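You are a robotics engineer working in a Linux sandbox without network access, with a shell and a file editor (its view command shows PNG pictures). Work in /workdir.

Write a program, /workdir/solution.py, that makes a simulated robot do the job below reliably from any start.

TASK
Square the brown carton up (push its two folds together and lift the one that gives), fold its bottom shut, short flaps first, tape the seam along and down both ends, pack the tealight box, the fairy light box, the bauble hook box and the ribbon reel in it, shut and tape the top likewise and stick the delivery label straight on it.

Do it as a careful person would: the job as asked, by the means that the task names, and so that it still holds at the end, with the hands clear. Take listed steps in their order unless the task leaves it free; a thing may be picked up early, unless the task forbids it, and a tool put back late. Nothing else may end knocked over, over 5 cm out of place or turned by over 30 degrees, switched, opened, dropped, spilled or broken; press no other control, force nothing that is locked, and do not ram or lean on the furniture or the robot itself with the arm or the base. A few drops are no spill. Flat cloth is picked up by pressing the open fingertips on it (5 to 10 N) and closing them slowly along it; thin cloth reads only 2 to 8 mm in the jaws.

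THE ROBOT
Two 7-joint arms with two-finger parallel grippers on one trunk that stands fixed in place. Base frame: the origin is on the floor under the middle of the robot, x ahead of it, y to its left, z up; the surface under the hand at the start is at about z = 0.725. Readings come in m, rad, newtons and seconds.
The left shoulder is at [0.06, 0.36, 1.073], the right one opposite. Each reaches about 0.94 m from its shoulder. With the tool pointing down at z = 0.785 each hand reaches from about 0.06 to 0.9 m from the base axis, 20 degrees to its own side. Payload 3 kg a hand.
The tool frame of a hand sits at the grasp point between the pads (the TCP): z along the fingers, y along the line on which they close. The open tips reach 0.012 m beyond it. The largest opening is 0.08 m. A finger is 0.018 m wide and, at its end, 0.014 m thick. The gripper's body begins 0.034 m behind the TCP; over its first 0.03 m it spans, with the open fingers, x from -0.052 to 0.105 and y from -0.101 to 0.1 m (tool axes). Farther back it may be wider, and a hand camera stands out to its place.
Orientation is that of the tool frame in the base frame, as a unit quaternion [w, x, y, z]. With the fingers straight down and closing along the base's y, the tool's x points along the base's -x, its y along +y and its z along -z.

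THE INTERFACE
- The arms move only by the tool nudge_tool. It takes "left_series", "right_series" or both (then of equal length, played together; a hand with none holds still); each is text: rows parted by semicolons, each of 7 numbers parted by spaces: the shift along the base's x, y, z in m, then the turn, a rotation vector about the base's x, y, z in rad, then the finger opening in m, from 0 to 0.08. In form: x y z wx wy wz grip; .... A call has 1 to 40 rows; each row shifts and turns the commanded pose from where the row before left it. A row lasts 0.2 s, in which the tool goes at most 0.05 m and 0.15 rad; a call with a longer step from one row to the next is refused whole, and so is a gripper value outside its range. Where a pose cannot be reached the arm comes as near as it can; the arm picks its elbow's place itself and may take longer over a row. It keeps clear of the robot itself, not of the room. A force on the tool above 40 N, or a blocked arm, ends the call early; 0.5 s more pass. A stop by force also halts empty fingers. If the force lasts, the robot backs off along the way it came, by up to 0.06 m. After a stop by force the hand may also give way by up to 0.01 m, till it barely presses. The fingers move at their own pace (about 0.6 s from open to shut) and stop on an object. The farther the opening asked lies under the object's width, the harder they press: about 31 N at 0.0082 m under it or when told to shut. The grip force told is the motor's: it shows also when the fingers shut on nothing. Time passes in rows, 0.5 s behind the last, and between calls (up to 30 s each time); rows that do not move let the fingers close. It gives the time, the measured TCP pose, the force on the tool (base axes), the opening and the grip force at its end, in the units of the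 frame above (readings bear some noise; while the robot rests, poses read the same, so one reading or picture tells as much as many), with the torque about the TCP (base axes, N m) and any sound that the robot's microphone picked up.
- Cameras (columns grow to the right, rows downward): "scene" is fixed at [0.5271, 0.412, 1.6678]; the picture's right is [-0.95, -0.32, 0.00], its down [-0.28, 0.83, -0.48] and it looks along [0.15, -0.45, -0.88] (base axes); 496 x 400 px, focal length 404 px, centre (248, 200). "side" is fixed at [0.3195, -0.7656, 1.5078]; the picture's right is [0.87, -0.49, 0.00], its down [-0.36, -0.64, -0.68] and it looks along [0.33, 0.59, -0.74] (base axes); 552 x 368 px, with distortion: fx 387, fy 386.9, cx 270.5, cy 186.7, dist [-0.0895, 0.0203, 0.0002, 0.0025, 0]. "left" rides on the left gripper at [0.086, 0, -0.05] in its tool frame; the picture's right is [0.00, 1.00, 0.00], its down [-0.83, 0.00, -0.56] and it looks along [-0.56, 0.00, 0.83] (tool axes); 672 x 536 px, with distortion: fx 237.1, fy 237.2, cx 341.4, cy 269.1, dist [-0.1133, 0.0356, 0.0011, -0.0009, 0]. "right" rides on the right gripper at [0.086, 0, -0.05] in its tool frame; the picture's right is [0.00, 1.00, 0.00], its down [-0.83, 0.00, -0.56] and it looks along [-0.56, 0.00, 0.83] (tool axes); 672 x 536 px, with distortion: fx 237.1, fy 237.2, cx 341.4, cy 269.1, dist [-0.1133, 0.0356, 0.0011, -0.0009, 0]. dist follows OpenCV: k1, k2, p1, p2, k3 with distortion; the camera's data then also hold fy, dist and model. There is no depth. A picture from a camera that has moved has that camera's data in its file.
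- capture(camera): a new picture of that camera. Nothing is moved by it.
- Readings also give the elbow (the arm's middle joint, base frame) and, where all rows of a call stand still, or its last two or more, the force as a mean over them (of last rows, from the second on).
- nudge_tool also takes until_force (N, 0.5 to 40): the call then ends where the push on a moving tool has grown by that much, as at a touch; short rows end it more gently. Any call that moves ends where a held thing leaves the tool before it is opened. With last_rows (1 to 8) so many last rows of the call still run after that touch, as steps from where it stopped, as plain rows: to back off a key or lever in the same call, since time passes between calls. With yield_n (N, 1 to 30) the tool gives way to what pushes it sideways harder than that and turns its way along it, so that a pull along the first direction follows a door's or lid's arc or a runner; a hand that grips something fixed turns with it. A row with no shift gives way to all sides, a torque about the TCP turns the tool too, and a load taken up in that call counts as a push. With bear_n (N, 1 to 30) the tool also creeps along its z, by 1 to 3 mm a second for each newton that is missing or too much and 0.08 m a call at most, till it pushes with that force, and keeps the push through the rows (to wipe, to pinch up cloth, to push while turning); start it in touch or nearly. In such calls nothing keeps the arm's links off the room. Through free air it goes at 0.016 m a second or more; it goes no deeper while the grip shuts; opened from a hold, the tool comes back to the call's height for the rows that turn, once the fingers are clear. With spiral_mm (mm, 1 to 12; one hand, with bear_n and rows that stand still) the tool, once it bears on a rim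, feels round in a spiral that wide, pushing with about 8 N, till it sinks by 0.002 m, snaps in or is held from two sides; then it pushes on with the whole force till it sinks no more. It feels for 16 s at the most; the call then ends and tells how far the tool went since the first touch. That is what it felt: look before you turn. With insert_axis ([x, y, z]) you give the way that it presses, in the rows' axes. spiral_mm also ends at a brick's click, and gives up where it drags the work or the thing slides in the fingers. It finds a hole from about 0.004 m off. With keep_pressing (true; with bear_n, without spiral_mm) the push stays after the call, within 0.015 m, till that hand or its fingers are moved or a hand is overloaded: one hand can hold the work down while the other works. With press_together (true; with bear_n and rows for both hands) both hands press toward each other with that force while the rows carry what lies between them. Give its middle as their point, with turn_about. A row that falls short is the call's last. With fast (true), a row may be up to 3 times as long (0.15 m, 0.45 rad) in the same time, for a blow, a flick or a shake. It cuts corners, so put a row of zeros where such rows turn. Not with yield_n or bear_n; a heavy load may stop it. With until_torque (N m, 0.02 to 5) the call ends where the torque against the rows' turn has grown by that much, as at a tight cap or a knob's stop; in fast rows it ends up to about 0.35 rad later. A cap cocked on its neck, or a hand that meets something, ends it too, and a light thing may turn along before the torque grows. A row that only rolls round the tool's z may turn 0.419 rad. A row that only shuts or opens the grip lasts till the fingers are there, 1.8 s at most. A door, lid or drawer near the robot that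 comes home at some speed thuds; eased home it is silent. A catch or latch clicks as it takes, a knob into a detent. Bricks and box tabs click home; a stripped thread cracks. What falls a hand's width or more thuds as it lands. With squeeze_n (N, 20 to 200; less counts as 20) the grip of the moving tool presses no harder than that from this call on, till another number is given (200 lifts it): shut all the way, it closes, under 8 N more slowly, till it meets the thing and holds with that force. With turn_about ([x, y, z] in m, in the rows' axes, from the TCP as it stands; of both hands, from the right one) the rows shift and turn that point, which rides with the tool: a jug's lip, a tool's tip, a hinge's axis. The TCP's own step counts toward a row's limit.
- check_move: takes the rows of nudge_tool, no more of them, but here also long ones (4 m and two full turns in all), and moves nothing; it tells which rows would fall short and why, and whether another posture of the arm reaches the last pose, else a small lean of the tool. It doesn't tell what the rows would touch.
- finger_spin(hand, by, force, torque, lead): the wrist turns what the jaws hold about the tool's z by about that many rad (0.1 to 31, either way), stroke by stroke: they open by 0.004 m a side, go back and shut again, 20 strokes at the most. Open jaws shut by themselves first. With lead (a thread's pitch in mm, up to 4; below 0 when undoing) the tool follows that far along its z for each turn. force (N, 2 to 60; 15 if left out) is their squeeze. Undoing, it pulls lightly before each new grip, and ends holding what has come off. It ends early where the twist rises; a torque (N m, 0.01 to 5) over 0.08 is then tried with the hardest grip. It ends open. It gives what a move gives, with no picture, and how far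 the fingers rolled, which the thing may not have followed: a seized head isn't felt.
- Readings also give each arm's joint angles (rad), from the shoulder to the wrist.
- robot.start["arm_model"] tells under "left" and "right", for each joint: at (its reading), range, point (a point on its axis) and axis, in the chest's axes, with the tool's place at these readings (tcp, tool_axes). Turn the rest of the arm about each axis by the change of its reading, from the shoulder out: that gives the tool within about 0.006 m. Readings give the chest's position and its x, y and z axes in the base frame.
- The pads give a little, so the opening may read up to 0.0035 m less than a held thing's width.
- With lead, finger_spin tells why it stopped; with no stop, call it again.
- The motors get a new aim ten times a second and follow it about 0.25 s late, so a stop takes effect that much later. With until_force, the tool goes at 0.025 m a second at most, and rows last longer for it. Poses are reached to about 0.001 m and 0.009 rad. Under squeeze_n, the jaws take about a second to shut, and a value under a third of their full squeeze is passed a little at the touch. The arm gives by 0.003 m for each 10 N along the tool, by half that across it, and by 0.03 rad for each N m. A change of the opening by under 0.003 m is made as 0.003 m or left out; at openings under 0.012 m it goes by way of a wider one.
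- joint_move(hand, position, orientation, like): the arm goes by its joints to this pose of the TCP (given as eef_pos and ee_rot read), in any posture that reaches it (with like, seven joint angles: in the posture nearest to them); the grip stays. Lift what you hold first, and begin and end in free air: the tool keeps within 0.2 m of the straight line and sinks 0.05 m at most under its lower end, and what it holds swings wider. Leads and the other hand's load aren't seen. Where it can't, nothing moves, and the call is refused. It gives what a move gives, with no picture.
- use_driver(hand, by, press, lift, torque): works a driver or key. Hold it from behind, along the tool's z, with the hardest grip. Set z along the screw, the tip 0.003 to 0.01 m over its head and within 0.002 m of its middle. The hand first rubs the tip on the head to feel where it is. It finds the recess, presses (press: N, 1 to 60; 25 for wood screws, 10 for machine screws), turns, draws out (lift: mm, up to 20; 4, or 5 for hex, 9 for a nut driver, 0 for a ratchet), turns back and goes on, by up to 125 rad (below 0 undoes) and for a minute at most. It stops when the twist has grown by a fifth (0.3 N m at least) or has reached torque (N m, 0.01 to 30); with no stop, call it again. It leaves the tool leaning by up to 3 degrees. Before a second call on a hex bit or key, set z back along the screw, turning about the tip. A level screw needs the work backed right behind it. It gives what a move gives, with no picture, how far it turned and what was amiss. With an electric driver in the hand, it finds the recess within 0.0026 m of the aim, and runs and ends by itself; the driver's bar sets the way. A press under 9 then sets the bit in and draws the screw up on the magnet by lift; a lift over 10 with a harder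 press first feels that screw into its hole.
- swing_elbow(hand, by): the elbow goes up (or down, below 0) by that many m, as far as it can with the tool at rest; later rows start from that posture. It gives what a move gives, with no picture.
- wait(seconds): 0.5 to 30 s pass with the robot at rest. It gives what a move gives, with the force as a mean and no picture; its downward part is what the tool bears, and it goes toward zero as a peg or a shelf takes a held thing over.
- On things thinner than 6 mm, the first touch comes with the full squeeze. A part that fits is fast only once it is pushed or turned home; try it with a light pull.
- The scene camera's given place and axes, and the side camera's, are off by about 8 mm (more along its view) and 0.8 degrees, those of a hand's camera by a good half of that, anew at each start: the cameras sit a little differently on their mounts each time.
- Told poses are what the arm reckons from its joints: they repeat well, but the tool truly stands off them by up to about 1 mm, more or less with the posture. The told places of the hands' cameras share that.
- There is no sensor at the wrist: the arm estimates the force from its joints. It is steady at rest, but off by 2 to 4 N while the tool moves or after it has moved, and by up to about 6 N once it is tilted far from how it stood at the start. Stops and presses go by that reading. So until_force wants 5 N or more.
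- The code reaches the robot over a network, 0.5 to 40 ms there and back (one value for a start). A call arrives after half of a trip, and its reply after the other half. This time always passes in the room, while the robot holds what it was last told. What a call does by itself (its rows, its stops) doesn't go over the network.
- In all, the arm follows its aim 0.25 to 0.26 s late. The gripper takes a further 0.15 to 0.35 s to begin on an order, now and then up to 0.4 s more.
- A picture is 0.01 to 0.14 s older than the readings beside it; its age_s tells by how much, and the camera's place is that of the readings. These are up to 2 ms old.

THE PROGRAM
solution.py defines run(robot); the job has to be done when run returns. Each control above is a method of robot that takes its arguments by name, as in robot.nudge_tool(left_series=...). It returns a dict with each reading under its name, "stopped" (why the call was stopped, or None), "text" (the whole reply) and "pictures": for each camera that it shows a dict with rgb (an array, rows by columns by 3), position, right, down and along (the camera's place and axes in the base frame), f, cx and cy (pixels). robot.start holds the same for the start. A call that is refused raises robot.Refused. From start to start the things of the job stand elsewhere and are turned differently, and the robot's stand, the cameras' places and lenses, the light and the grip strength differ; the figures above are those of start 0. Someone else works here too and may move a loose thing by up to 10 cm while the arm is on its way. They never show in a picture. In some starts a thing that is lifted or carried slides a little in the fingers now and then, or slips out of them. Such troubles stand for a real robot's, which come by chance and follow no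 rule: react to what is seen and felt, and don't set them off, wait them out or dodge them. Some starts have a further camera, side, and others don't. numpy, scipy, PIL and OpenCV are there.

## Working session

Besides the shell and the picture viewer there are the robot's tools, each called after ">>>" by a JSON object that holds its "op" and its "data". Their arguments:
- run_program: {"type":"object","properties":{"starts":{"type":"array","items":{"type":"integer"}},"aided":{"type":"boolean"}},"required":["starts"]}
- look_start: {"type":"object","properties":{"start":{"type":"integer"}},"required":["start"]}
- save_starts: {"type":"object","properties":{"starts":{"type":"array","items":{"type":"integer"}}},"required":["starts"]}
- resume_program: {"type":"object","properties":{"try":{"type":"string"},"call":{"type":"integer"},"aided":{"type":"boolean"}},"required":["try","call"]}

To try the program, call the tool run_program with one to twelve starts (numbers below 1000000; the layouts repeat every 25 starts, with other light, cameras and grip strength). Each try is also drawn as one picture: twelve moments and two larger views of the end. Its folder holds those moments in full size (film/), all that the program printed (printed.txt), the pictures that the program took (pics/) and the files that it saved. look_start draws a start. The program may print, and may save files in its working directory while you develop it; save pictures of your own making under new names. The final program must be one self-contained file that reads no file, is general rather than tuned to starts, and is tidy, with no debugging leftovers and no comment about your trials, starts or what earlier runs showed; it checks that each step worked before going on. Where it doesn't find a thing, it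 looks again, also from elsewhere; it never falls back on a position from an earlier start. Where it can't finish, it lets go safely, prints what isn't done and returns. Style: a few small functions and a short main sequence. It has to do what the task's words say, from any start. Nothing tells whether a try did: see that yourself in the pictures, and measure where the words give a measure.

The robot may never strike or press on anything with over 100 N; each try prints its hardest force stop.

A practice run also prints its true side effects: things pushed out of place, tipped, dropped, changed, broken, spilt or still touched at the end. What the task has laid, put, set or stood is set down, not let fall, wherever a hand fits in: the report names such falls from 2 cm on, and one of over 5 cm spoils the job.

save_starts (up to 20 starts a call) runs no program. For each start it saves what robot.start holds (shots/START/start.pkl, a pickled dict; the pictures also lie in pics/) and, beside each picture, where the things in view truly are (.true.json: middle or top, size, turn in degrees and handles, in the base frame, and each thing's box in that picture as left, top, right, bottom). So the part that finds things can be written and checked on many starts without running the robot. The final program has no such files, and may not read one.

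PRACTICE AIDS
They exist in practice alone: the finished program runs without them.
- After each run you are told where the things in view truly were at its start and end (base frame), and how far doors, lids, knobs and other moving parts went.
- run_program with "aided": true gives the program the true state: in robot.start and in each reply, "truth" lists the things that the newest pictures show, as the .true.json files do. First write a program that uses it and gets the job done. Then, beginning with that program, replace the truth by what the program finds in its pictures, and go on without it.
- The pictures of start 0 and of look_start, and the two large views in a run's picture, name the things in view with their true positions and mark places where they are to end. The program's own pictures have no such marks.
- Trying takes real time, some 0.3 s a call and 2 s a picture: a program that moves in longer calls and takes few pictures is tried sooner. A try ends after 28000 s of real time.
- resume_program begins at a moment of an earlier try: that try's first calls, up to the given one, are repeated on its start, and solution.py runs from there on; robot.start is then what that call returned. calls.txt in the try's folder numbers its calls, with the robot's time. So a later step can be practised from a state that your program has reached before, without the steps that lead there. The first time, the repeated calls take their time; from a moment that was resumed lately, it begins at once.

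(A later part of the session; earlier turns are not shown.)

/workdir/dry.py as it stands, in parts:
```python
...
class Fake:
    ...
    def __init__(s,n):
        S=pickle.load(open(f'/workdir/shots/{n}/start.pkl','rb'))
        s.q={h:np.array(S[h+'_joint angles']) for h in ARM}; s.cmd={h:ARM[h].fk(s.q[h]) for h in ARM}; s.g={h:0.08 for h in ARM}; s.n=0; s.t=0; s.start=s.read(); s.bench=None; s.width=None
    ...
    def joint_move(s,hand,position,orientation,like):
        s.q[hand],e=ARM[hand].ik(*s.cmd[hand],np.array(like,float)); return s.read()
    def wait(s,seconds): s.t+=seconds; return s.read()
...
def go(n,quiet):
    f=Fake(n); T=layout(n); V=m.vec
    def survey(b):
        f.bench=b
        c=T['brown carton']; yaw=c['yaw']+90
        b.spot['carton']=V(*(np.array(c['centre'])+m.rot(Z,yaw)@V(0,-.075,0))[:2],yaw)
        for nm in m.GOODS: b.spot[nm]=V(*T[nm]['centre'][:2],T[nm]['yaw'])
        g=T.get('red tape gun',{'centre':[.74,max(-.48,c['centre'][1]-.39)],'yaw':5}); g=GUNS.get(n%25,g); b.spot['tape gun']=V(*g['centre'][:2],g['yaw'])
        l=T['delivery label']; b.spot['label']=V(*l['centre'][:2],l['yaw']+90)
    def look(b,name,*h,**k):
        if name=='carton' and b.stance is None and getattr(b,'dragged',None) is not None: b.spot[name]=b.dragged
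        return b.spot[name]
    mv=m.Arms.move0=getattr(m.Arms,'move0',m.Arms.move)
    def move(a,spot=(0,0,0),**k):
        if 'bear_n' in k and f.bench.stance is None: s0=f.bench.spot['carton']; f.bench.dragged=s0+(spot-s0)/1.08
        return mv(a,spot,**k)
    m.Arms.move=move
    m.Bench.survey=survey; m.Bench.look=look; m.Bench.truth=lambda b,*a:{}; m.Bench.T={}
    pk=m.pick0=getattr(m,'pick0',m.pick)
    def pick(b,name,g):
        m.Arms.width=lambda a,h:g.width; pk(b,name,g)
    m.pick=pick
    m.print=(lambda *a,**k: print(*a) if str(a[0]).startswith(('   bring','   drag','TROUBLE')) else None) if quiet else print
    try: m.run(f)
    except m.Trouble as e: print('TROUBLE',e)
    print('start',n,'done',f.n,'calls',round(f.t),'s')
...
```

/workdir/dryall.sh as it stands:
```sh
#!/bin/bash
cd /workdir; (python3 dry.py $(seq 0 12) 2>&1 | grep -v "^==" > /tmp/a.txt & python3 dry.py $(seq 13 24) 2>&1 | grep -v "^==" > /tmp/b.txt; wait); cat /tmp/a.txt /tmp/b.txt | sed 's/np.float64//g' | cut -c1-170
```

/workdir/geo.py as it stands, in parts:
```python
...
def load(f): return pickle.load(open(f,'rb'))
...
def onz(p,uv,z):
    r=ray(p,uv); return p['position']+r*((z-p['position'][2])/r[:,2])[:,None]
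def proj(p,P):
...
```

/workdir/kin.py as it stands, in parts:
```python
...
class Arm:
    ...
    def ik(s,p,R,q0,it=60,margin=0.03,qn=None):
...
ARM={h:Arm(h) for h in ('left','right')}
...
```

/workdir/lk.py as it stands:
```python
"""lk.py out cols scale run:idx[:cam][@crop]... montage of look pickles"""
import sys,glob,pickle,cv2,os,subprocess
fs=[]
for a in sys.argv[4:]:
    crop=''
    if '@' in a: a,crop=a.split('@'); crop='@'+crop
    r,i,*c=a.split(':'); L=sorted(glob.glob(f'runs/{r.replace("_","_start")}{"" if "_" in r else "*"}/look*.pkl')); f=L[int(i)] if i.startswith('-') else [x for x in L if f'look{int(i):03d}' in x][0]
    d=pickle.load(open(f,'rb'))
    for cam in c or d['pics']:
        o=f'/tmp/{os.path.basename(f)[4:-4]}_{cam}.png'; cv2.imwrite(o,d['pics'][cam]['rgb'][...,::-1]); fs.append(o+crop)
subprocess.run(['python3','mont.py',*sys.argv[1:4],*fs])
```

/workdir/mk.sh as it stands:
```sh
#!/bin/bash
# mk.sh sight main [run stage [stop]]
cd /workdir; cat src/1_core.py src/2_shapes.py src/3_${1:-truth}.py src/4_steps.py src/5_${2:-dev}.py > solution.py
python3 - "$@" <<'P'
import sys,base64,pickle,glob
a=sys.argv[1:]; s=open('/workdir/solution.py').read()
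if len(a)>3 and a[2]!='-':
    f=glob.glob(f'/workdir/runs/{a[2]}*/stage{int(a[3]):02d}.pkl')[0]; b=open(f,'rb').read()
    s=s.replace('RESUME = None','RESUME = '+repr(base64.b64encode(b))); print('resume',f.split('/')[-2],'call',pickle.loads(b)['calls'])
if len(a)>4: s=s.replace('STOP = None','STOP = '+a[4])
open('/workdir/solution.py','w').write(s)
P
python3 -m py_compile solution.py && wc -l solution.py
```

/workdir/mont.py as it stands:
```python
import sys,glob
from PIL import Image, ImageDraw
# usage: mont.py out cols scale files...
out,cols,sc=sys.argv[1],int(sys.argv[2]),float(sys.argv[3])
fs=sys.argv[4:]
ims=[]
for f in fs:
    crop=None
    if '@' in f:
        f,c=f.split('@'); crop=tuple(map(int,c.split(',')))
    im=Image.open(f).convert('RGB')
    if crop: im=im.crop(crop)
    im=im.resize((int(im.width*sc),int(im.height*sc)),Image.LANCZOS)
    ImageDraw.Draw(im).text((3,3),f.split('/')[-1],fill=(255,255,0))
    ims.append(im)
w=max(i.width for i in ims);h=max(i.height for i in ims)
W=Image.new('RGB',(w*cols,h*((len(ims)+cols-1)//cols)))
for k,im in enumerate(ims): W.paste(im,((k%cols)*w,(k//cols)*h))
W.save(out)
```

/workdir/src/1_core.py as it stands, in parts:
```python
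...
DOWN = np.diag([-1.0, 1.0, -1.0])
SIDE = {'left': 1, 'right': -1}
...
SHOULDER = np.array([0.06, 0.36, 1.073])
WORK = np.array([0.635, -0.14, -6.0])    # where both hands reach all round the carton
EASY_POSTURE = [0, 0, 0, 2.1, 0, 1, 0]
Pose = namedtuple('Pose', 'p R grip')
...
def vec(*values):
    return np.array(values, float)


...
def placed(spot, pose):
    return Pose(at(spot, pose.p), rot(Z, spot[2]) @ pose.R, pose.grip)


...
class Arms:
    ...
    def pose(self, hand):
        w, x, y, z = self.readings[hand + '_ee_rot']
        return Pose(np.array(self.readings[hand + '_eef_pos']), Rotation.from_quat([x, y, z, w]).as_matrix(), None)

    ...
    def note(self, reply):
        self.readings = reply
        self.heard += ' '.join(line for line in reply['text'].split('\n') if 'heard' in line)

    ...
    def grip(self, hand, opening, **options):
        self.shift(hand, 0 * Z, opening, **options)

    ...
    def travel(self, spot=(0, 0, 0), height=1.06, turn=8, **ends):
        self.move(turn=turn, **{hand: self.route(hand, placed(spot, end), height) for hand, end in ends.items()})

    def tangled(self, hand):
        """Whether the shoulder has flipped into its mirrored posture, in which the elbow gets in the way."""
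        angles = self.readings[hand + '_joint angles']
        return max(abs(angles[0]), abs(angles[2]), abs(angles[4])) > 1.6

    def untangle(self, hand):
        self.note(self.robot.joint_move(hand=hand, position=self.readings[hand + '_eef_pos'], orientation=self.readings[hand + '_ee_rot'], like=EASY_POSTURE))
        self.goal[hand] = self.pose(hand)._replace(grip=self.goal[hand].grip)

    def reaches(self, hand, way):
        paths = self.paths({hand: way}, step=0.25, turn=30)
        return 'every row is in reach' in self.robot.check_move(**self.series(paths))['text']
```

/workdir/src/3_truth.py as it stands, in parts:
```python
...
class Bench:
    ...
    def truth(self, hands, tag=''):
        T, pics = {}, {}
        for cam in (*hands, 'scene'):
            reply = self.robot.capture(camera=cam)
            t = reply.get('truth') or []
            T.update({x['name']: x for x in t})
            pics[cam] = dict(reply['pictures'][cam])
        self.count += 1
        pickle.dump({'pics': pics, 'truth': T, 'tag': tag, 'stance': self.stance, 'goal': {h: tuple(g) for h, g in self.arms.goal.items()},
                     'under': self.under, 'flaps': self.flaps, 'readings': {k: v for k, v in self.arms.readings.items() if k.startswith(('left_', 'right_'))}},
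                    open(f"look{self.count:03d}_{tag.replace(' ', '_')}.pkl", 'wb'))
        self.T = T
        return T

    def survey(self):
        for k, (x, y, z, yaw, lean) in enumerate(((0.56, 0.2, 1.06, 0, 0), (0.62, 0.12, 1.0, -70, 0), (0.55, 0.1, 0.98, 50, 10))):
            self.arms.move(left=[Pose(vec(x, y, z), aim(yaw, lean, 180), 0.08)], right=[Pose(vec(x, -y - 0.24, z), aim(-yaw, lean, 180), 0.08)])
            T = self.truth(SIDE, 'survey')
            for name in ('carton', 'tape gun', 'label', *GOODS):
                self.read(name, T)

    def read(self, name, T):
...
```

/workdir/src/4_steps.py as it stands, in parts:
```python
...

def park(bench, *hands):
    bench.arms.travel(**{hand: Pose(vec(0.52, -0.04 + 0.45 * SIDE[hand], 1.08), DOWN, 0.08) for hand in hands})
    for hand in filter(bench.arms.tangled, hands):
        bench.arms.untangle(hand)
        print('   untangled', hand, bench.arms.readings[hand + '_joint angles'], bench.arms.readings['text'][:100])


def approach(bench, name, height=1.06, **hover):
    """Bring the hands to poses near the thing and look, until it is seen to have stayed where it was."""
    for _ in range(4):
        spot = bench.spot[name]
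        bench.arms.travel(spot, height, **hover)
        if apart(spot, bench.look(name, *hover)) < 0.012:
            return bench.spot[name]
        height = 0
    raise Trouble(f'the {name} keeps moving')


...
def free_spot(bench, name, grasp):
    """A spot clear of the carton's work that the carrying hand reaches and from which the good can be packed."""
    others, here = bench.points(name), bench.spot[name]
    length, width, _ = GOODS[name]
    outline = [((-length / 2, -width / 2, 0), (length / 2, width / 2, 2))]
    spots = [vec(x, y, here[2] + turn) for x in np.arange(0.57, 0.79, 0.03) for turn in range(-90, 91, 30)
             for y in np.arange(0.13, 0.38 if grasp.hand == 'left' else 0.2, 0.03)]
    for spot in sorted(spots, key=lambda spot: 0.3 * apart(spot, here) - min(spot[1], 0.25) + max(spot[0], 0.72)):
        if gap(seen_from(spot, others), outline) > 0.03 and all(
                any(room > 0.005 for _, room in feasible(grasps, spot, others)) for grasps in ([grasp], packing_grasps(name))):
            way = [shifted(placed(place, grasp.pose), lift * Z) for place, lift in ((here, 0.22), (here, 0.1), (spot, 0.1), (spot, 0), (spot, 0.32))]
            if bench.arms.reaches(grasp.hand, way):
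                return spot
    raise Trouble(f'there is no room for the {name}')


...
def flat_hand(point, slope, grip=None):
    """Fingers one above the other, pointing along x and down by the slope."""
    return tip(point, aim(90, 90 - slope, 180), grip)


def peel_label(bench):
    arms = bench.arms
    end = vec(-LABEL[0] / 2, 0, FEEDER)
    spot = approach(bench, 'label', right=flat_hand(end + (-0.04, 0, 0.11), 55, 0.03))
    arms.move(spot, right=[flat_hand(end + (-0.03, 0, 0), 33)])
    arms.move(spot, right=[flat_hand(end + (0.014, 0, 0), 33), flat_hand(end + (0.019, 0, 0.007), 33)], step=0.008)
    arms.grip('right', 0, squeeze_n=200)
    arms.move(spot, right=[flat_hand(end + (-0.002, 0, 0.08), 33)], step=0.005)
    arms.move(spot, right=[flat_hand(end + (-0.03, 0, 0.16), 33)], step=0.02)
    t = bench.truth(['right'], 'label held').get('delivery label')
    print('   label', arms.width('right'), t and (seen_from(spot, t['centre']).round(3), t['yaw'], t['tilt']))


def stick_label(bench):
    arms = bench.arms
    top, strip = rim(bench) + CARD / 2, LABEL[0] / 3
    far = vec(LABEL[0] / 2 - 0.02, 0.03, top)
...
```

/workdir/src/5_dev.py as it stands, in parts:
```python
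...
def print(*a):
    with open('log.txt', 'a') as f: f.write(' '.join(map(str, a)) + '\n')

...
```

```bash
cd /workdir && python3 lk.py v/s.png 3 0.75 049_5:1:left 049_5:2:left 049_5:3:left 049_5:1:right 049_5:2:right 049_5:3:right
```

```text
(no output)
```

View /workdir/v/s.png

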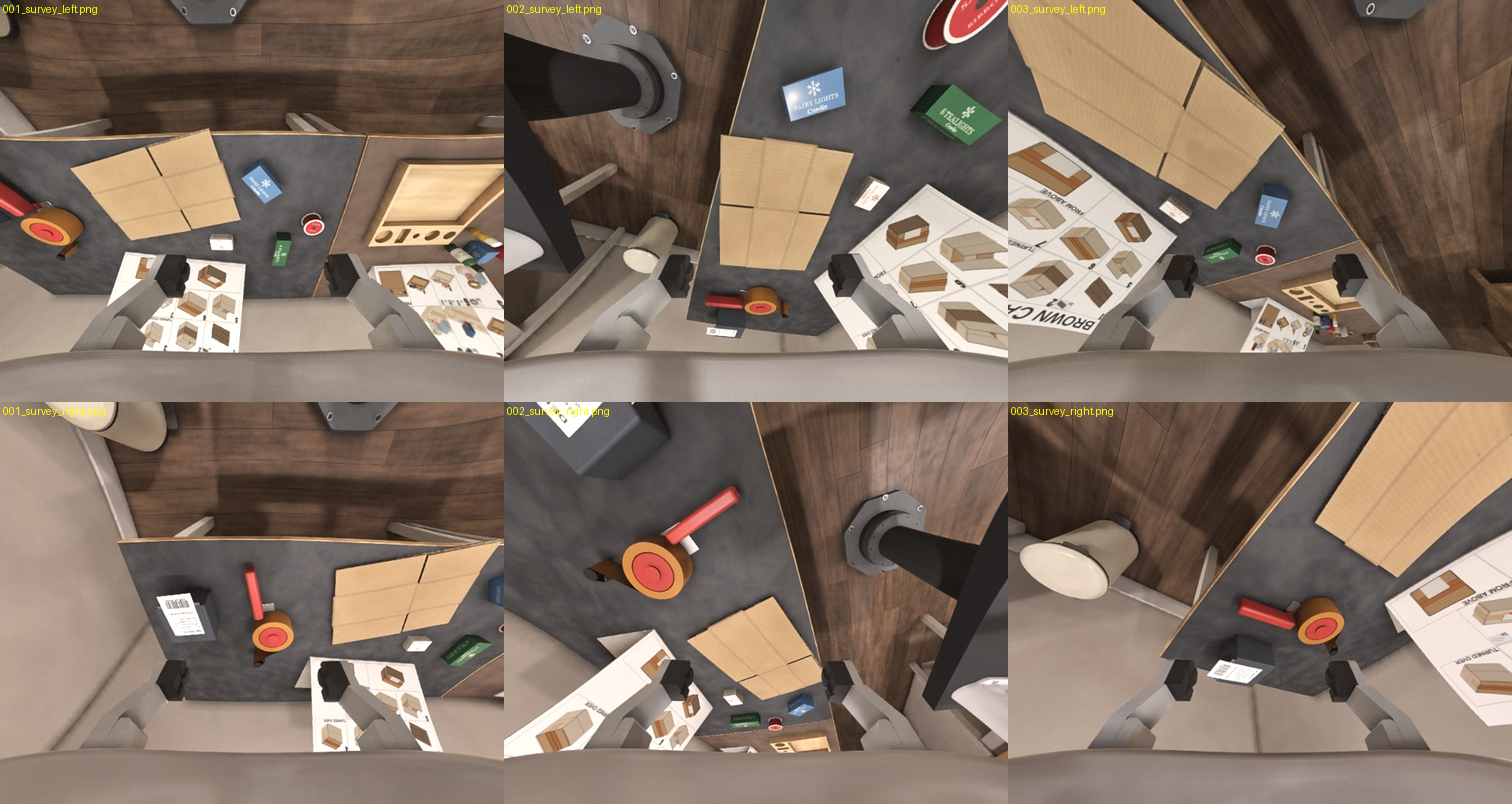

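```bash
cd /workdir && cat geo.py; python3 - <<'P'
import pickle,numpy as np,cv2
from geo import *
tiles=[]
for n in range(25):
    S=pickle.load(open(f'shots/{n}/start.pkl','rb'))
    xs=np.arange(.35,1.15,.004); ys=np.arange(.6,-.9,-.004)
    out=np.zeros((len(xs),len(ys),3),np.uint8)
    for h,sel in (('left',ys>-.1),('right',ys<=-.1)):
        c=S['pictures'][h]; P=np.stack(np.broadcast_arrays(xs[::-1,None],ys[None,:],.725),-1)
        d=P-np.array(c['position']); q=np.stack([d@np.array(c[k]) for k in('right','down','along')],-1)
        K=np.array([[c['f'],0,c['cx']],[0,c['fy'],c['cy']],[0,0,1]])
        uv=cv2.projectPoints(q.reshape(-1,1,3),np.zeros(3),np.zeros(3),K,np.array(c['dist']))[0].reshape(len(xs),len(ys),2).astype(np.float32)
        im=cv2.remap(c['rgb'],uv[...,0],uv[...,1],cv2.INTER_LINEAR); out[:,sel]=im[:,sel]
    for x,col in ((.5,(255,0,0)),(.6,(0,255,255)),(.95,(255,255,0))): out[int((1.15-x)/.004),::3]=col
    cv2.putText(out,str(n),(2,14),0,.5,(255,255,0),1); tiles.append(out)
while len(tiles)%4: tiles.append(0*out)
cv2.imwrite('v/o.png',np.vstack([np.hstack(tiles[i:i+4]) for i in range(0,len(tiles),4)])[...,::-1])
P
```

```text
import numpy as np, cv2, pickle
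def load(f): return pickle.load(open(f,'rb'))
def Kd(p): return np.array([[p['f'],0,p['cx']],[0,p.get('fy',p['f']),p['cy']],[0,0,1.]]), np.array(p.get('dist',np.zeros(5)),float)
def Rc(p): return np.c_[p['right'],p['down'],p['along']]
def ray(p,uv):
    K,d=Kd(p); n=cv2.undistortPointsIter(np.array(uv,float).reshape(-1,1,2),K,d,None,None,(3,30,1e-9)).reshape(-1,2)
    return np.c_[n,np.ones(len(n))]@Rc(p).T
def onz(p,uv,z):
    r=ray(p,uv); return p['position']+r*((z-p['position'][2])/r[:,2])[:,None]
def proj(p,P):
    K,d=Kd(p); c=(np.array(P,float).reshape(-1,3)-p['position'])@Rc(p)
    x=c[:,0]/c[:,2];y=c[:,1]/c[:,2];r2=x*x+y*y
    k=1+d[0]*r2+d[1]*r2*r2+d[4]*r2**3
    xd=x*k+2*d[2]*x*y+d[3]*(r2+2*x*x); yd=y*k+d[2]*(r2+2*y*y)+2*d[3]*x*y
    return np.c_[K[0,0]*xd+K[0,2],K[1,1]*yd+K[1,2]]
def tri(obs):
    A=np.zeros((3,3));b=np.zeros(3)
    for p,uv in obs:
        r=ray(p,uv)[0]; r/=np.linalg.norm(r); M=np.eye(3)-np.outer(r,r); A+=M; b+=M@p['position']
    P=np.linalg.solve(A,b)
    return P,[np.round(proj(p,P)[0]-uv,1) for p,uv in obs]
def ortho(p,o,ex,ey,w,h,res,grid=None):
    """picture resampled on the plane o + u*ex + v*ey"""
    u,v=np.meshgrid(np.arange(int(w/res))*res,np.arange(int(h/res))*res)
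    P=np.array(o)+u[...,None]*np.array(ex)+v[...,None]*np.array(ey)
    m=proj(p,P.reshape(-1,3)).reshape(u.shape+(2,)).astype(np.float32)
    im=cv2.remap(p['rgb'],m[...,0],m[...,1],cv2.INTER_CUBIC)[...,::-1].copy()
    if grid:
        for k in range(int(w/grid)+1):
            for j in range(int(h/grid)+1):
                cv2.circle(im,(int(round(k*grid/res)),int(round(j*grid/res))),1,(0,255,0) if (k%5 or j%5) else (255,255,0),-1 if (k%5 or j%5) else 2)
    return im
```

View /workdir/v/o.png

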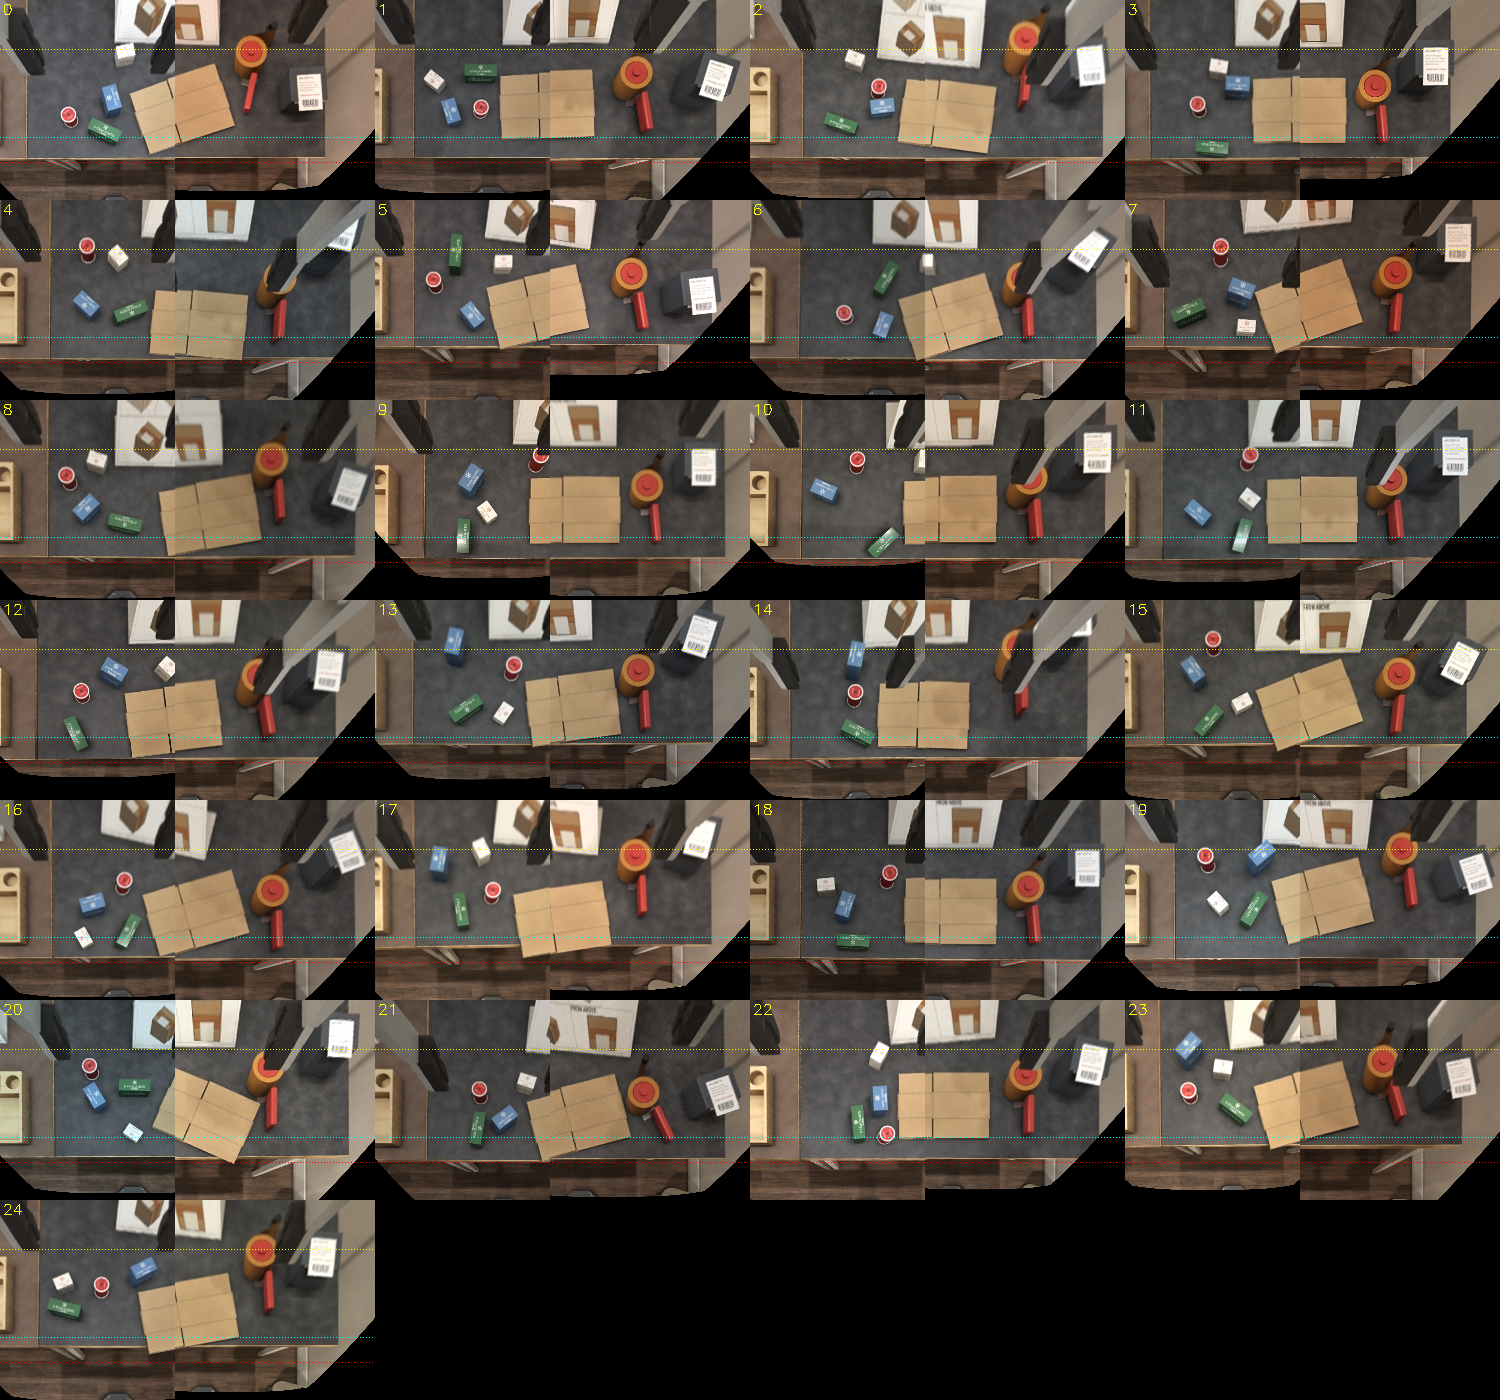

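```bash
cd /workdir; for w in "0.635, -0.14, -6.0" "0.655, -0.14, -12.0" "0.665, -0.14, -15.0" "0.675, -0.14, -20.0" "0.66, -0.13, -6.0"; do sed -i "s/^WORK = np.array(\[.*\])/WORK = np.array([$w])/" solution.py; echo "#### $w"; python3 dry.py 18 2>&1 | grep  "short 0\|near\|low" | grep -v "stick_label\|peel"| sed 's/np.float64//g; s/f:959//' | cut -c1-150 | awk '{k=$0} !(k in s){print; s[k]=1}' | head -24; done
```

```text
#### 0.635, -0.14, -6.0
== 2 bring_near ['tealight box'] call 5 t=8
== 3 bring_near ['fairy light box'] call 5 t=8
== 4 bring_near ['bauble hook box'] call 5 t=8
== 5 bring_near ['ribbon reel'] call 5 t=8
!! arms near ((0.026), (0.026), (0.027)) shut_flaps:646/fold_long_flaps:632/
!! arms near ((0.029), (0.029), (0.03)) shut_flaps:646/fold_long_flaps:633/
!! arms near ((0.022), (0.022), (0.026)) shut_flaps:646/fold_long_flaps:637/
!! arms near ((0.022), (0.022), (0.027)) shut_flaps:646/fold_long_flaps:639/
!! arms near ((-0.003), (-0.003), (0.061)) tape:743/run_tape:725/roll:709/
!! arms near ((-0.006), (-0.006), (0.049)) tape:743/run_tape:727/
#### 0.655, -0.14, -12.0
== 2 bring_near ['tealight box'] call 5 t=8
== 3 bring_near ['fairy light box'] call 5 t=8
== 4 bring_near ['bauble hook box'] call 5 t=8
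== 5 bring_near ['ribbon reel'] call 5 t=8
!! arms near ((0.026), (0.026), (0.027)) shut_flaps:646/fold_long_flaps:632/
!! arms near ((0.029), (0.029), (0.03)) shut_flaps:646/fold_long_flaps:633/
!! arms near ((0.022), (0.022), (0.026)) shut_flaps:646/fold_long_flaps:637/
!! arms near ((0.022), (0.022), (0.027)) shut_flaps:646/fold_long_flaps:639/
!! arms near ((-0.003), (-0.003), (0.061)) tape:743/run_tape:725/roll:709/
!! arms near ((-0.006), (-0.006), (0.049)) tape:743/run_tape:727/
#### 0.665, -0.14, -15.0
== 2 bring_near ['tealight box'] call 5 t=8
== 3 bring_near ['fairy light box'] call 5 t=8
== 4 bring_near ['bauble hook box'] call 5 t=8
== 5 bring_near ['ribbon reel'] call 5 t=8
!! arms near ((0.026), (0.026), (0.027)) shut_flaps:646/fold_long_flaps:632/
!! arms near ((0.029), (0.029), (0.03)) shut_flaps:646/fold_long_flaps:633/
!! arms near ((0.022), (0.022), (0.026)) shut_flaps:646/fold_long_flaps:637/
!! arms near ((0.022), (0.022), (0.027)) shut_flaps:646/fold_long_flaps:639/
!! arms near ((-0.003), (-0.003), (0.062)) tape:743/run_tape:725/roll:709/
!! arms near ((-0.006), (-0.006), (0.049)) tape:743/run_tape:727/
!! shut_flaps:644/fold_short_flaps:614/sweep:589/approach:407/ right short 0.006 at [ 0.867 -0.194  0.933] [ 0.22  1.43  0.1   0.13 -0.19  1.41 -2.64]
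!! shut_flaps:644/fold_short_flaps:614/sweep:590/ right short 0.007 at [ 0.867 -0.194  0.883] [ 0.19  1.5   0.4   0.13 -0.5   1.35 -2.62]
!! shut_flaps:644/fold_short_flaps:614/sweep:591/ right short 0.083 at [ 0.724 -0.156  0.85 ] [ 0.22  1.58  1.57  0.13 -1.56  1.73 -2.53]
!! arms near ((0.005), (0.058), (0.005)) shut_flaps:644/fold_short_flaps:614/sweep:591/
!! shut_flaps:644/fold_short_flaps:614/sweep:594/ right short 0.083 at [ 0.725 -0.156  0.859] [ 0.22  1.56  1.57  0.13 -1.56  1.74 -2.53]
!! arms near ((0.005), (0.059), (0.005)) shut_flaps:644/fold_short_flaps:614/sweep:594/
!! shut_flaps:644/fold_short_flaps:614/sweep:595/ right short 0.072 at [ 0.747 -0.252  0.987] [ 0.07  1.37  1.6   0.13 -1.56  1.92 -2.67]
!! arms near ((0.007), (0.103), (0.007)) shut_flaps:644/fold_short_flaps:614/sweep:595/
!! shut_flaps:645/inspect_carton:417/approach:407/ right short 0.201 at [ 0.591 -0.34   1.029] [-0.13  1.26  1.85  0.13 -1.56  2.24 -1.23]
!! shut_flaps:646/fold_long_flaps:628/approach:407/ right short 0.189 at [ 0.591 -0.34   1.07 ] [-0.14  1.19  1.86  0.13 -1.56  2.29 -1.21]
!! shut_flaps:646/fold_long_flaps:629/ right short 0.143 at [ 0.653 -0.183  0.903] [ 0.21  1.48  1.59  0.13 -1.56  1.95 -0.96]
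!! shut_flaps:646/fold_long_flaps:630/ right short 0.145 at [ 0.653 -0.183  0.848] [ 0.21  1.57  1.58  0.13 -1.56  1.86 -0.96]
!! arms near ((0.004), (0.026), (0.004)) shut_flaps:646/fold_long_flaps:632/
!! shut_flaps:646/fold_long_flaps:633/ right short 0.218 at [ 0.615 -0.326  0.921] [-0.29  1.62  2.37  0.13 -1.57  1.99 -1.48]
#### 0.675, -0.14, -20.0
== 2 bring_near ['tealight box'] call 5 t=8
== 3 bring_near ['fairy light box'] call 5 t=8
== 4 bring_near ['bauble hook box'] call 5 t=8
== 5 bring_near ['ribbon reel'] call 5 t=8
!! roll_over:547/ left short 0.035 at [ 0.747 -0.076  0.876] [-0.05  1.67  1.22  0.68  0.28  1.31  1.25]
!! roll_over:548/ left short 0.059 at [ 0.749 -0.072  0.861] [-0.06  1.69  1.27  0.68  0.22  1.31  1.25]
!! roll_over:549/ left short 0.040 at [ 0.773 -0.005  0.891] [-0.17  1.69  1.33  0.68  0.14  1.4   1.3 ]
!! roll_over:553/inspect_carton:417/approach:407/ left short 0.013 at [ 0.773 -0.005  0.936] [-0.16  1.69  1.42  0.65  0.07  1.42  1.38]
!! arms near ((0.026), (0.026), (0.027)) shut_flaps:646/fold_long_flaps:632/
!! arms near ((0.029), (0.029), (0.03)) shut_flaps:646/fold_long_flaps:633/
!! arms near ((0.022), (0.022), (0.026)) shut_flaps:646/fold_long_flaps:637/
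!! arms near ((0.022), (0.022), (0.027)) shut_flaps:646/fold_long_flaps:639/
!! arms near ((-0.003), (-0.003), (0.061)) tape:743/run_tape:725/roll:709/
!! tape:743/run_tape:727/ left short 0.006 at [ 0.742 -0.102  0.983] [ 0.4   1.27  0.47  0.37 -0.02  1.46 -1.39]
!! arms near ((-0.006), (-0.006), (0.049)) tape:743/run_tape:727/
!! tape:743/run_tape:737/ left short 0.013 at [ 0.742 -0.102  1.023] [ 0.33  1.09  0.49  0.61 -0.01  1.39 -1.37]
!! tape:743/run_tape:738/park:397/ left short 0.023 at [ 0.742 -0.102  1.07 ] [ 0.32  1.04  0.51  0.61 -0.02  1.45 -1.34]
!! roll_over:553/inspect_carton:417/approach:407/ left short 0.003 at [0.73  0.011 1.07 ] [ 0.25  0.89 -0.1   1.16  1.57  1.75  2.05]
!! roll_over:545/ left short 0.007 at [ 0.739 -0.074  0.831] [0.26 1.65 0.37 0.3  0.98 1.47 1.22]
!! roll_over:547/ left short 0.005 at [ 0.739 -0.074  0.831] [0.14 1.7  1.05 0.37 0.27 1.39 1.28]
!! roll_over:548/ left short 0.012 at [ 0.747 -0.052  0.815] [0.1  1.7  1.15 0.35 0.16 1.42 1.28]
!! roll_over:549/ left short 0.011 at [ 0.757 -0.027  0.831] [0.06 1.7  1.07 0.37 0.24 1.45 1.27]
!! roll_over:553/inspect_carton:417/approach:407/ left short 0.039 at [0.729 0.067 1.029] [ 0.43  1.31 -1.4   0.13  1.58  1.89 -1.58]
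!! spread_long_flaps:601/sweep:589/approach:407/ left short 0.031 at [0.729 0.067 1.07 ] [ 0.43  1.25 -1.4   0.13  1.58  1.93 -1.57]
#### 0.66, -0.13, -6.0
== 2 bring_near ['tealight box'] call 5 t=8
== 3 bring_near ['fairy light box'] call 5 t=8
== 4 bring_near ['bauble hook box'] call 5 t=8
== 5 bring_near ['ribbon reel'] call 5 t=8
!! arms near ((0.026), (0.21), (0.026)) shut_flaps:644/fold_short_flaps:614/sweep:589/approach:407/
!! arms near ((0.026), (0.026), (0.027)) shut_flaps:646/fold_long_flaps:632/
!! arms near ((0.029), (0.029), (0.03)) shut_flaps:646/fold_long_flaps:633/
!! arms near ((0.022), (0.022), (0.026)) shut_flaps:646/fold_long_flaps:637/
!! arms near ((0.022), (0.022), (0.027)) shut_flaps:646/fold_long_flaps:639/
!! tape:743/run_tape:713/ right short 0.009 at [ 0.83  -0.409  1.137] [-0.71  1.28  1.31  0.69  0.04  1.59  1.82]
!! tape:743/run_tape:720/ right short 0.005 at [ 0.838 -0.375  1.136] [-0.5   1.34  1.31  0.38 -0.    1.69  1.84]
!! arms near ((-0.003), (-0.003), (0.061)) tape:743/run_tape:725/roll:709/
!! arms near ((-0.006), (-0.006), (0.048)) tape:743/run_tape:727/
!! arms near ((0.02), (0.113), (0.02)) spread_short_flaps:608/sweep:589/approach:407/
!! shut_flaps:644/fold_short_flaps:614/sweep:589/approach:407/ right short 0.011 at [ 0.868 -0.152  1.06 ] [ 0.29  0.96 -0.05  0.68 -0.03  1.3  -2.77]
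!! arms near ((0.027), (0.31), (0.027)) shut_flaps:644/fold_short_flaps:614/sweep:589/approach:407/
!! shut_flaps:644/fold_short_flaps:614/sweep:591/ right short 0.081 at [ 0.721 -0.136  0.84 ] [ 0.41  1.59 -1.57  0.13  1.56  1.71 -2.77]
!! arms near ((0.018), (0.058), (0.018)) shut_flaps:644/fold_short_flaps:614/sweep:591/
!! shut_flaps:644/fold_short_flaps:614/sweep:594/ right short 0.081 at [ 0.721 -0.136  0.85 ] [ 0.41  1.58 -1.57  0.13  1.56  1.72 -2.77]
!! arms near ((0.019), (0.059), (0.019)) shut_flaps:644/fold_short_flaps:614/sweep:594/
!! shut_flaps:644/fold_short_flaps:614/sweep:595/ right short 0.072 at [ 0.745 -0.229  0.978] [ 0.27  1.38 -1.6   0.13  1.56  1.9  -2.9 ]
!! arms near ((0.022), (0.103), (0.022)) shut_flaps:644/fold_short_flaps:614/sweep:595/
!! shut_flaps:645/inspect_carton:417/approach:407/ right short 0.177 at [ 0.618 -0.339  1.019] [ 0.04  1.26 -1.41  0.13  1.56  2.2  -1.52]
!! shut_flaps:646/fold_long_flaps:628/approach:407/ right short 0.166 at [ 0.618 -0.339  1.06 ] [ 0.04  1.19 -1.42  0.13  1.56  2.24 -1.5 ]
```

```bash
cd /workdir && python3 - <<'P'
import re
def rep(a,b):
    global s
    assert s.count(a)==1,(s.count(a),a); s=s.replace(a,b)
f='src/1_core.py'; s=open(f).read()
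rep("[0.635, -0.14, -6.0]","[0.648, -0.14, -10.0]")
rep(s[s.index("    def untangle("):s.index("    def reaches(")],'''    def untangle(self, hand, pose):
        """Go by the joints to the pose, in the plain posture."""
        x, y, z, w = Rotation.from_matrix(pose.R).as_quat()
        self.note(self.robot.joint_move(hand=hand, position=list(map(float, pose.p)), like=EASY_POSTURE,
                                        orientation=list(map(float, (w, x, y, z)))))
        self.goal[hand] = self.pose(hand)._replace(grip=self.goal[hand].grip)

''')
open(f,'w').write(s)
f='src/4_steps.py'; s=open(f).read()
rep(s[s.index("def park("):s.index("def approach(")],'''def park(bench, *hands):
    arms = bench.arms
    rest = {hand: Pose(vec(0.52, -0.04 + 0.45 * SIDE[hand], 1.08), DOWN, 0.08) for hand in hands}
    try:
        arms.travel(**rest)
    except Trouble as e:
        print('   park', e)
        if min(arms.goal[hand].p[2] for hand in hands) < 1.0:
            raise
    for hand in hands:
        if arms.tangled(hand) or np.linalg.norm(arms.goal[hand].p - rest[hand].p) > 0.01:
            print('   untangle', hand, arms.readings[hand + '_joint angles'])
            arms.untangle(hand, rest[hand])


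''')
rep("np.arange(0.57, 0.79, 0.03)","np.arange(0.62, 0.79, 0.03)")
rep("np.arange(0.13, 0.38 if","np.arange(0.13, 0.35 if")
rep(s[s.index("    spot = approach(bench, 'label', right"):s.index("    t = bench.truth(['right'], 'label held')")],'''    spot = approach(bench, 'label', right=flat_hand(end + (-0.04, 0, 0.11), 55, 0.03))
    for slope in range(33, 58, 5):
        way = [flat_hand(end + offset, slope) for offset in ((-0.022, 0, 0), (0.012, 0, 0), (0.019, 0, 0.007), (-0.002, 0, 0.08))]
        if arms.reaches('right', [placed(spot, pose) for pose in way]):
            break
    print('   slope', slope, spot)
    arms.move(spot, right=way[:1])
    arms.move(spot, right=way[1:3], step=0.008)
    bench.truth(['right'], 'at label')
    arms.grip('right', 0, squeeze_n=200)
    arms.move(spot, right=way[3:], step=0.005)
    arms.move(spot, right=[flat_hand(end + (-0.03, 0, 0.16), 45)], step=0.02)
''')
open(f,'w').write(s)
f='src/3_truth.py'; s=open(f).read()
rep("(0.55, 0.1, 0.98, 50, 10))","(0.56, 0.07, 0.98, 50, 10), (0.66, 0.09, 1.0, -150, 18))")
open(f,'w').write(s)
s=open('dry.py').read()
rep("s.q[hand],e=ARM[hand].ik(*s.cmd[hand]","s.cmd[hand]=(np.array(position),Rot.from_quat(orientation[1:]+orientation[:1]).as_matrix()); s.q[hand],e=ARM[hand].ik(*s.cmd[hand]")
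rep("if str(a[0]).startswith(('   bring','   drag','TROUBLE'))","if str(a[0]).startswith(('   bring','   drag','TROUBLE','   slope'))")
open('dry.py','w').write(s)
P
./mk.sh truth dev; time ./dryall.sh | grep  "short 0\|slope\|TROU\|done\|hit" | grep -v "take_gun\|put_gun_back" | head -120 | cut -c1-140
```

```text
1005 solution.py
!! hit ((0.006), 'right', 'label') roll_over:559/f:976
   slope 38 [ 0.723 -0.574  4.   ]
start 0 done 243 calls 700 s
TROUBLE there is no room for the tealight box ['run:1002', 'bring_near:884', 'move_aside:869', 'free_spot:862']
start 1 done 6 calls 11 s
!! tape:754/run_tape:744/roll:720/f:976 right short 0.015 at [ 0.409 -0.098  0.981] [-1.29  1.48  1.45  3.01  0.14 -0.55  0.51]
!! tape:754/run_tape:745/roll:720/f:976 right short 0.015 at [ 0.416 -0.099  0.952] [-1.29  1.58  1.35  2.98  0.15 -0.55  0.37]
!! tape:754/run_tape:746/roll:720/f:976 right short 0.009 at [ 0.42  -0.1    0.936] [-1.26  1.55  1.26  2.94  0.   -0.55  0.48]
   slope 33 [ 0.763 -0.645  6.   ]
start 2 done 244 calls 695 s
!! hit ((-0.001), 'right', 'tape gun') open_up:497/f:976
!! hit ((-0.006), 'right', 'tape gun') open_up:500/f:976
!! hit ((-0.005), 'right', 'tape gun') open_up:504/f:976
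!! hit ((-0.003), 'right', 'tape gun') open_up:507/f:976
!! hit ((-0.002), 'right', 'tape gun') open_up:507/f:976
!! hit ((0.003), 'right', 'tape gun') open_up:507/f:976
!! hit ((-0.002), 'right', 'tape gun') open_up:517/follow_folds:489/f:976
!! hit ((0.001), 'right', 'tape gun') open_up:520/f:976
!! hit ((0.005), 'right', 'tape gun') roll_over:559/f:976
!! shut_flaps:655/fold_short_flaps:625/sweep:600/approach:418/f:976 left short 0.002 at [ 0.644 -0.173  1.166] [ 0.73  0.93 -0.25  0.47  0.5
!! tape:754/run_tape:744/roll:720/f:976 right short 0.015 at [ 0.409 -0.098  0.981] [-1.29  1.48  1.45  3.01  0.14 -0.55  0.51]
!! tape:754/run_tape:745/roll:720/f:976 right short 0.015 at [ 0.416 -0.099  0.952] [-1.29  1.58  1.35  2.98  0.15 -0.55  0.37]
!! tape:754/run_tape:746/roll:720/f:976 right short 0.009 at [ 0.42  -0.1    0.936] [-1.26  1.55  1.26  2.94  0.   -0.55  0.48]
   slope 33 [ 0.801 -0.545  0.   ]
start 3 done 308 calls 809 s
   slope 33 [  0.877  -0.644 -14.   ]
start 4 done 264 calls 744 s
   slope 33 [ 0.719 -0.607  7.   ]
start 5 done 254 calls 723 s
   slope 33 [  0.836  -0.655 -34.   ]
start 6 done 264 calls 748 s
   slope 33 [ 0.878 -0.595  0.   ]
start 7 done 242 calls 702 s
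   slope 33 [  0.698  -0.687 -18.   ]
!! stick_label:957/f:976 right short 0.135 at [ 0.671 -0.114  0.93 ] [ 0.22  0.65  0.26  1.59  2.83 -0.55 -2.33]
!! stick_label:960/f:976 right short 0.118 at [ 0.671 -0.114  0.872] [ 0.25  0.76  0.23  1.53  2.83 -0.55 -2.34]
!! stick_label:961/f:976 right short 0.111 at [ 0.671 -0.114  0.846] [ 0.26  0.81  0.22  1.49  2.83 -0.55 -2.34]
!! stick_label:963/f:976 right short 0.118 at [ 0.671 -0.114  0.872] [ 0.25  0.76  0.23  1.53  2.83 -0.55 -2.34]
!! stick_label:960/f:976 right short 0.111 at [ 0.652 -0.11   0.872] [ 0.26  0.73  0.23  1.57  2.83 -0.55 -2.32]
!! stick_label:961/f:976 right short 0.097 at [ 0.634 -0.107  0.846] [ 0.28  0.76  0.23  1.58  2.83 -0.55 -2.3 ]
!! stick_label:963/f:976 right short 0.105 at [ 0.634 -0.107  0.872] [ 0.27  0.71  0.24  1.62  2.83 -0.55 -2.3 ]
!! stick_label:960/f:976 right short 0.098 at [ 0.615 -0.104  0.872] [ 0.28  0.68  0.25  1.66  2.83 -0.55 -2.28]
!! stick_label:961/f:976 right short 0.085 at [ 0.596 -0.1    0.846] [ 0.3   0.72  0.24  1.67  2.83 -0.55 -2.26]
!! stick_label:963/f:976 right short 0.092 at [ 0.596 -0.1    0.872] [ 0.29  0.66  0.25  1.7   2.83 -0.55 -2.26]
!! stick_label:964/inspect_carton:428/approach:418/f:976 right short 0.163 at [ 0.596 -0.1    1.06 ] [ 0.1   0.32  0.45  1.86  2.83 -0.55 -2
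!! park:403/f:976 right short 0.191 at [ 0.52 -0.49  1.08] [-1.76  0.27  1.44  2.16  2.83 -0.55 -3.62]
start 8 done 246 calls 702 s
TROUBLE there is no room for the ribbon reel ['run:1002', 'bring_near:884', 'move_aside:869', 'free_spot:862']
start 9 done 6 calls 11 s
   slope 33 [ 0.801 -0.645  0.   ]
start 10 done 267 calls 757 s
!! tape:756/inspect_carton:428/approach:418/f:976 right short 0.160 at [ 0.591 -0.346  1.07 ] [-1.21  0.47  1.52  2.15  2.34 -0.55 -3.62]
!! park:403/f:976 right short 0.183 at [ 0.526 -0.478  1.088] [-1.73  0.26  1.47  2.15  2.83 -0.55 -3.62]
   slope 33 [ 0.801 -0.595  0.   ]
start 11 done 243 calls 696 s
TROUBLE there is no room for the bauble hook box ['run:1002', 'bring_near:884', 'move_aside:869', 'free_spot:862']
start 12 done 16 calls 26 s
   slope 38 [  0.876  -0.604 -18.   ]
start 13 done 258 calls 736 s
TROUBLE there is no room for the bauble hook box ['run:1002', 'bring_near:884', 'move_aside:869', 'free_spot:862']
start 14 done 21 calls 42 s
   slope 33 [  0.8    -0.617 -27.   ]
start 15 done 242 calls 690 s
   slope 33 [ 0.832 -0.663 21.   ]
start 16 done 245 calls 699 s
   slope 33 [  0.889  -0.619 -15.   ]
start 17 done 253 calls 715 s
   slope 33 [ 0.801 -0.645  0.   ]
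start 18 done 235 calls 685 s
   slope 33 [ 0.787 -0.698 19.   ]
start 19 done 246 calls 704 s
   slope 33 [ 0.858 -0.663 -4.   ]
start 20 done 255 calls 721 s
   slope 33 [ 0.712 -0.706 19.   ]
start 21 done 254 calls 725 s
   slope 38 [  0.798  -0.657 -11.   ]
start 22 done 256 calls 737 s
   slope 33 [ 0.734 -0.639 12.   ]
start 23 done 255 calls 731 s
   slope 38 [ 0.821 -0.603 -5.   ]
start 24 done 243 calls 691 s
real	1m30.739s
user	2m57.428s
sys	0m1.889s
```

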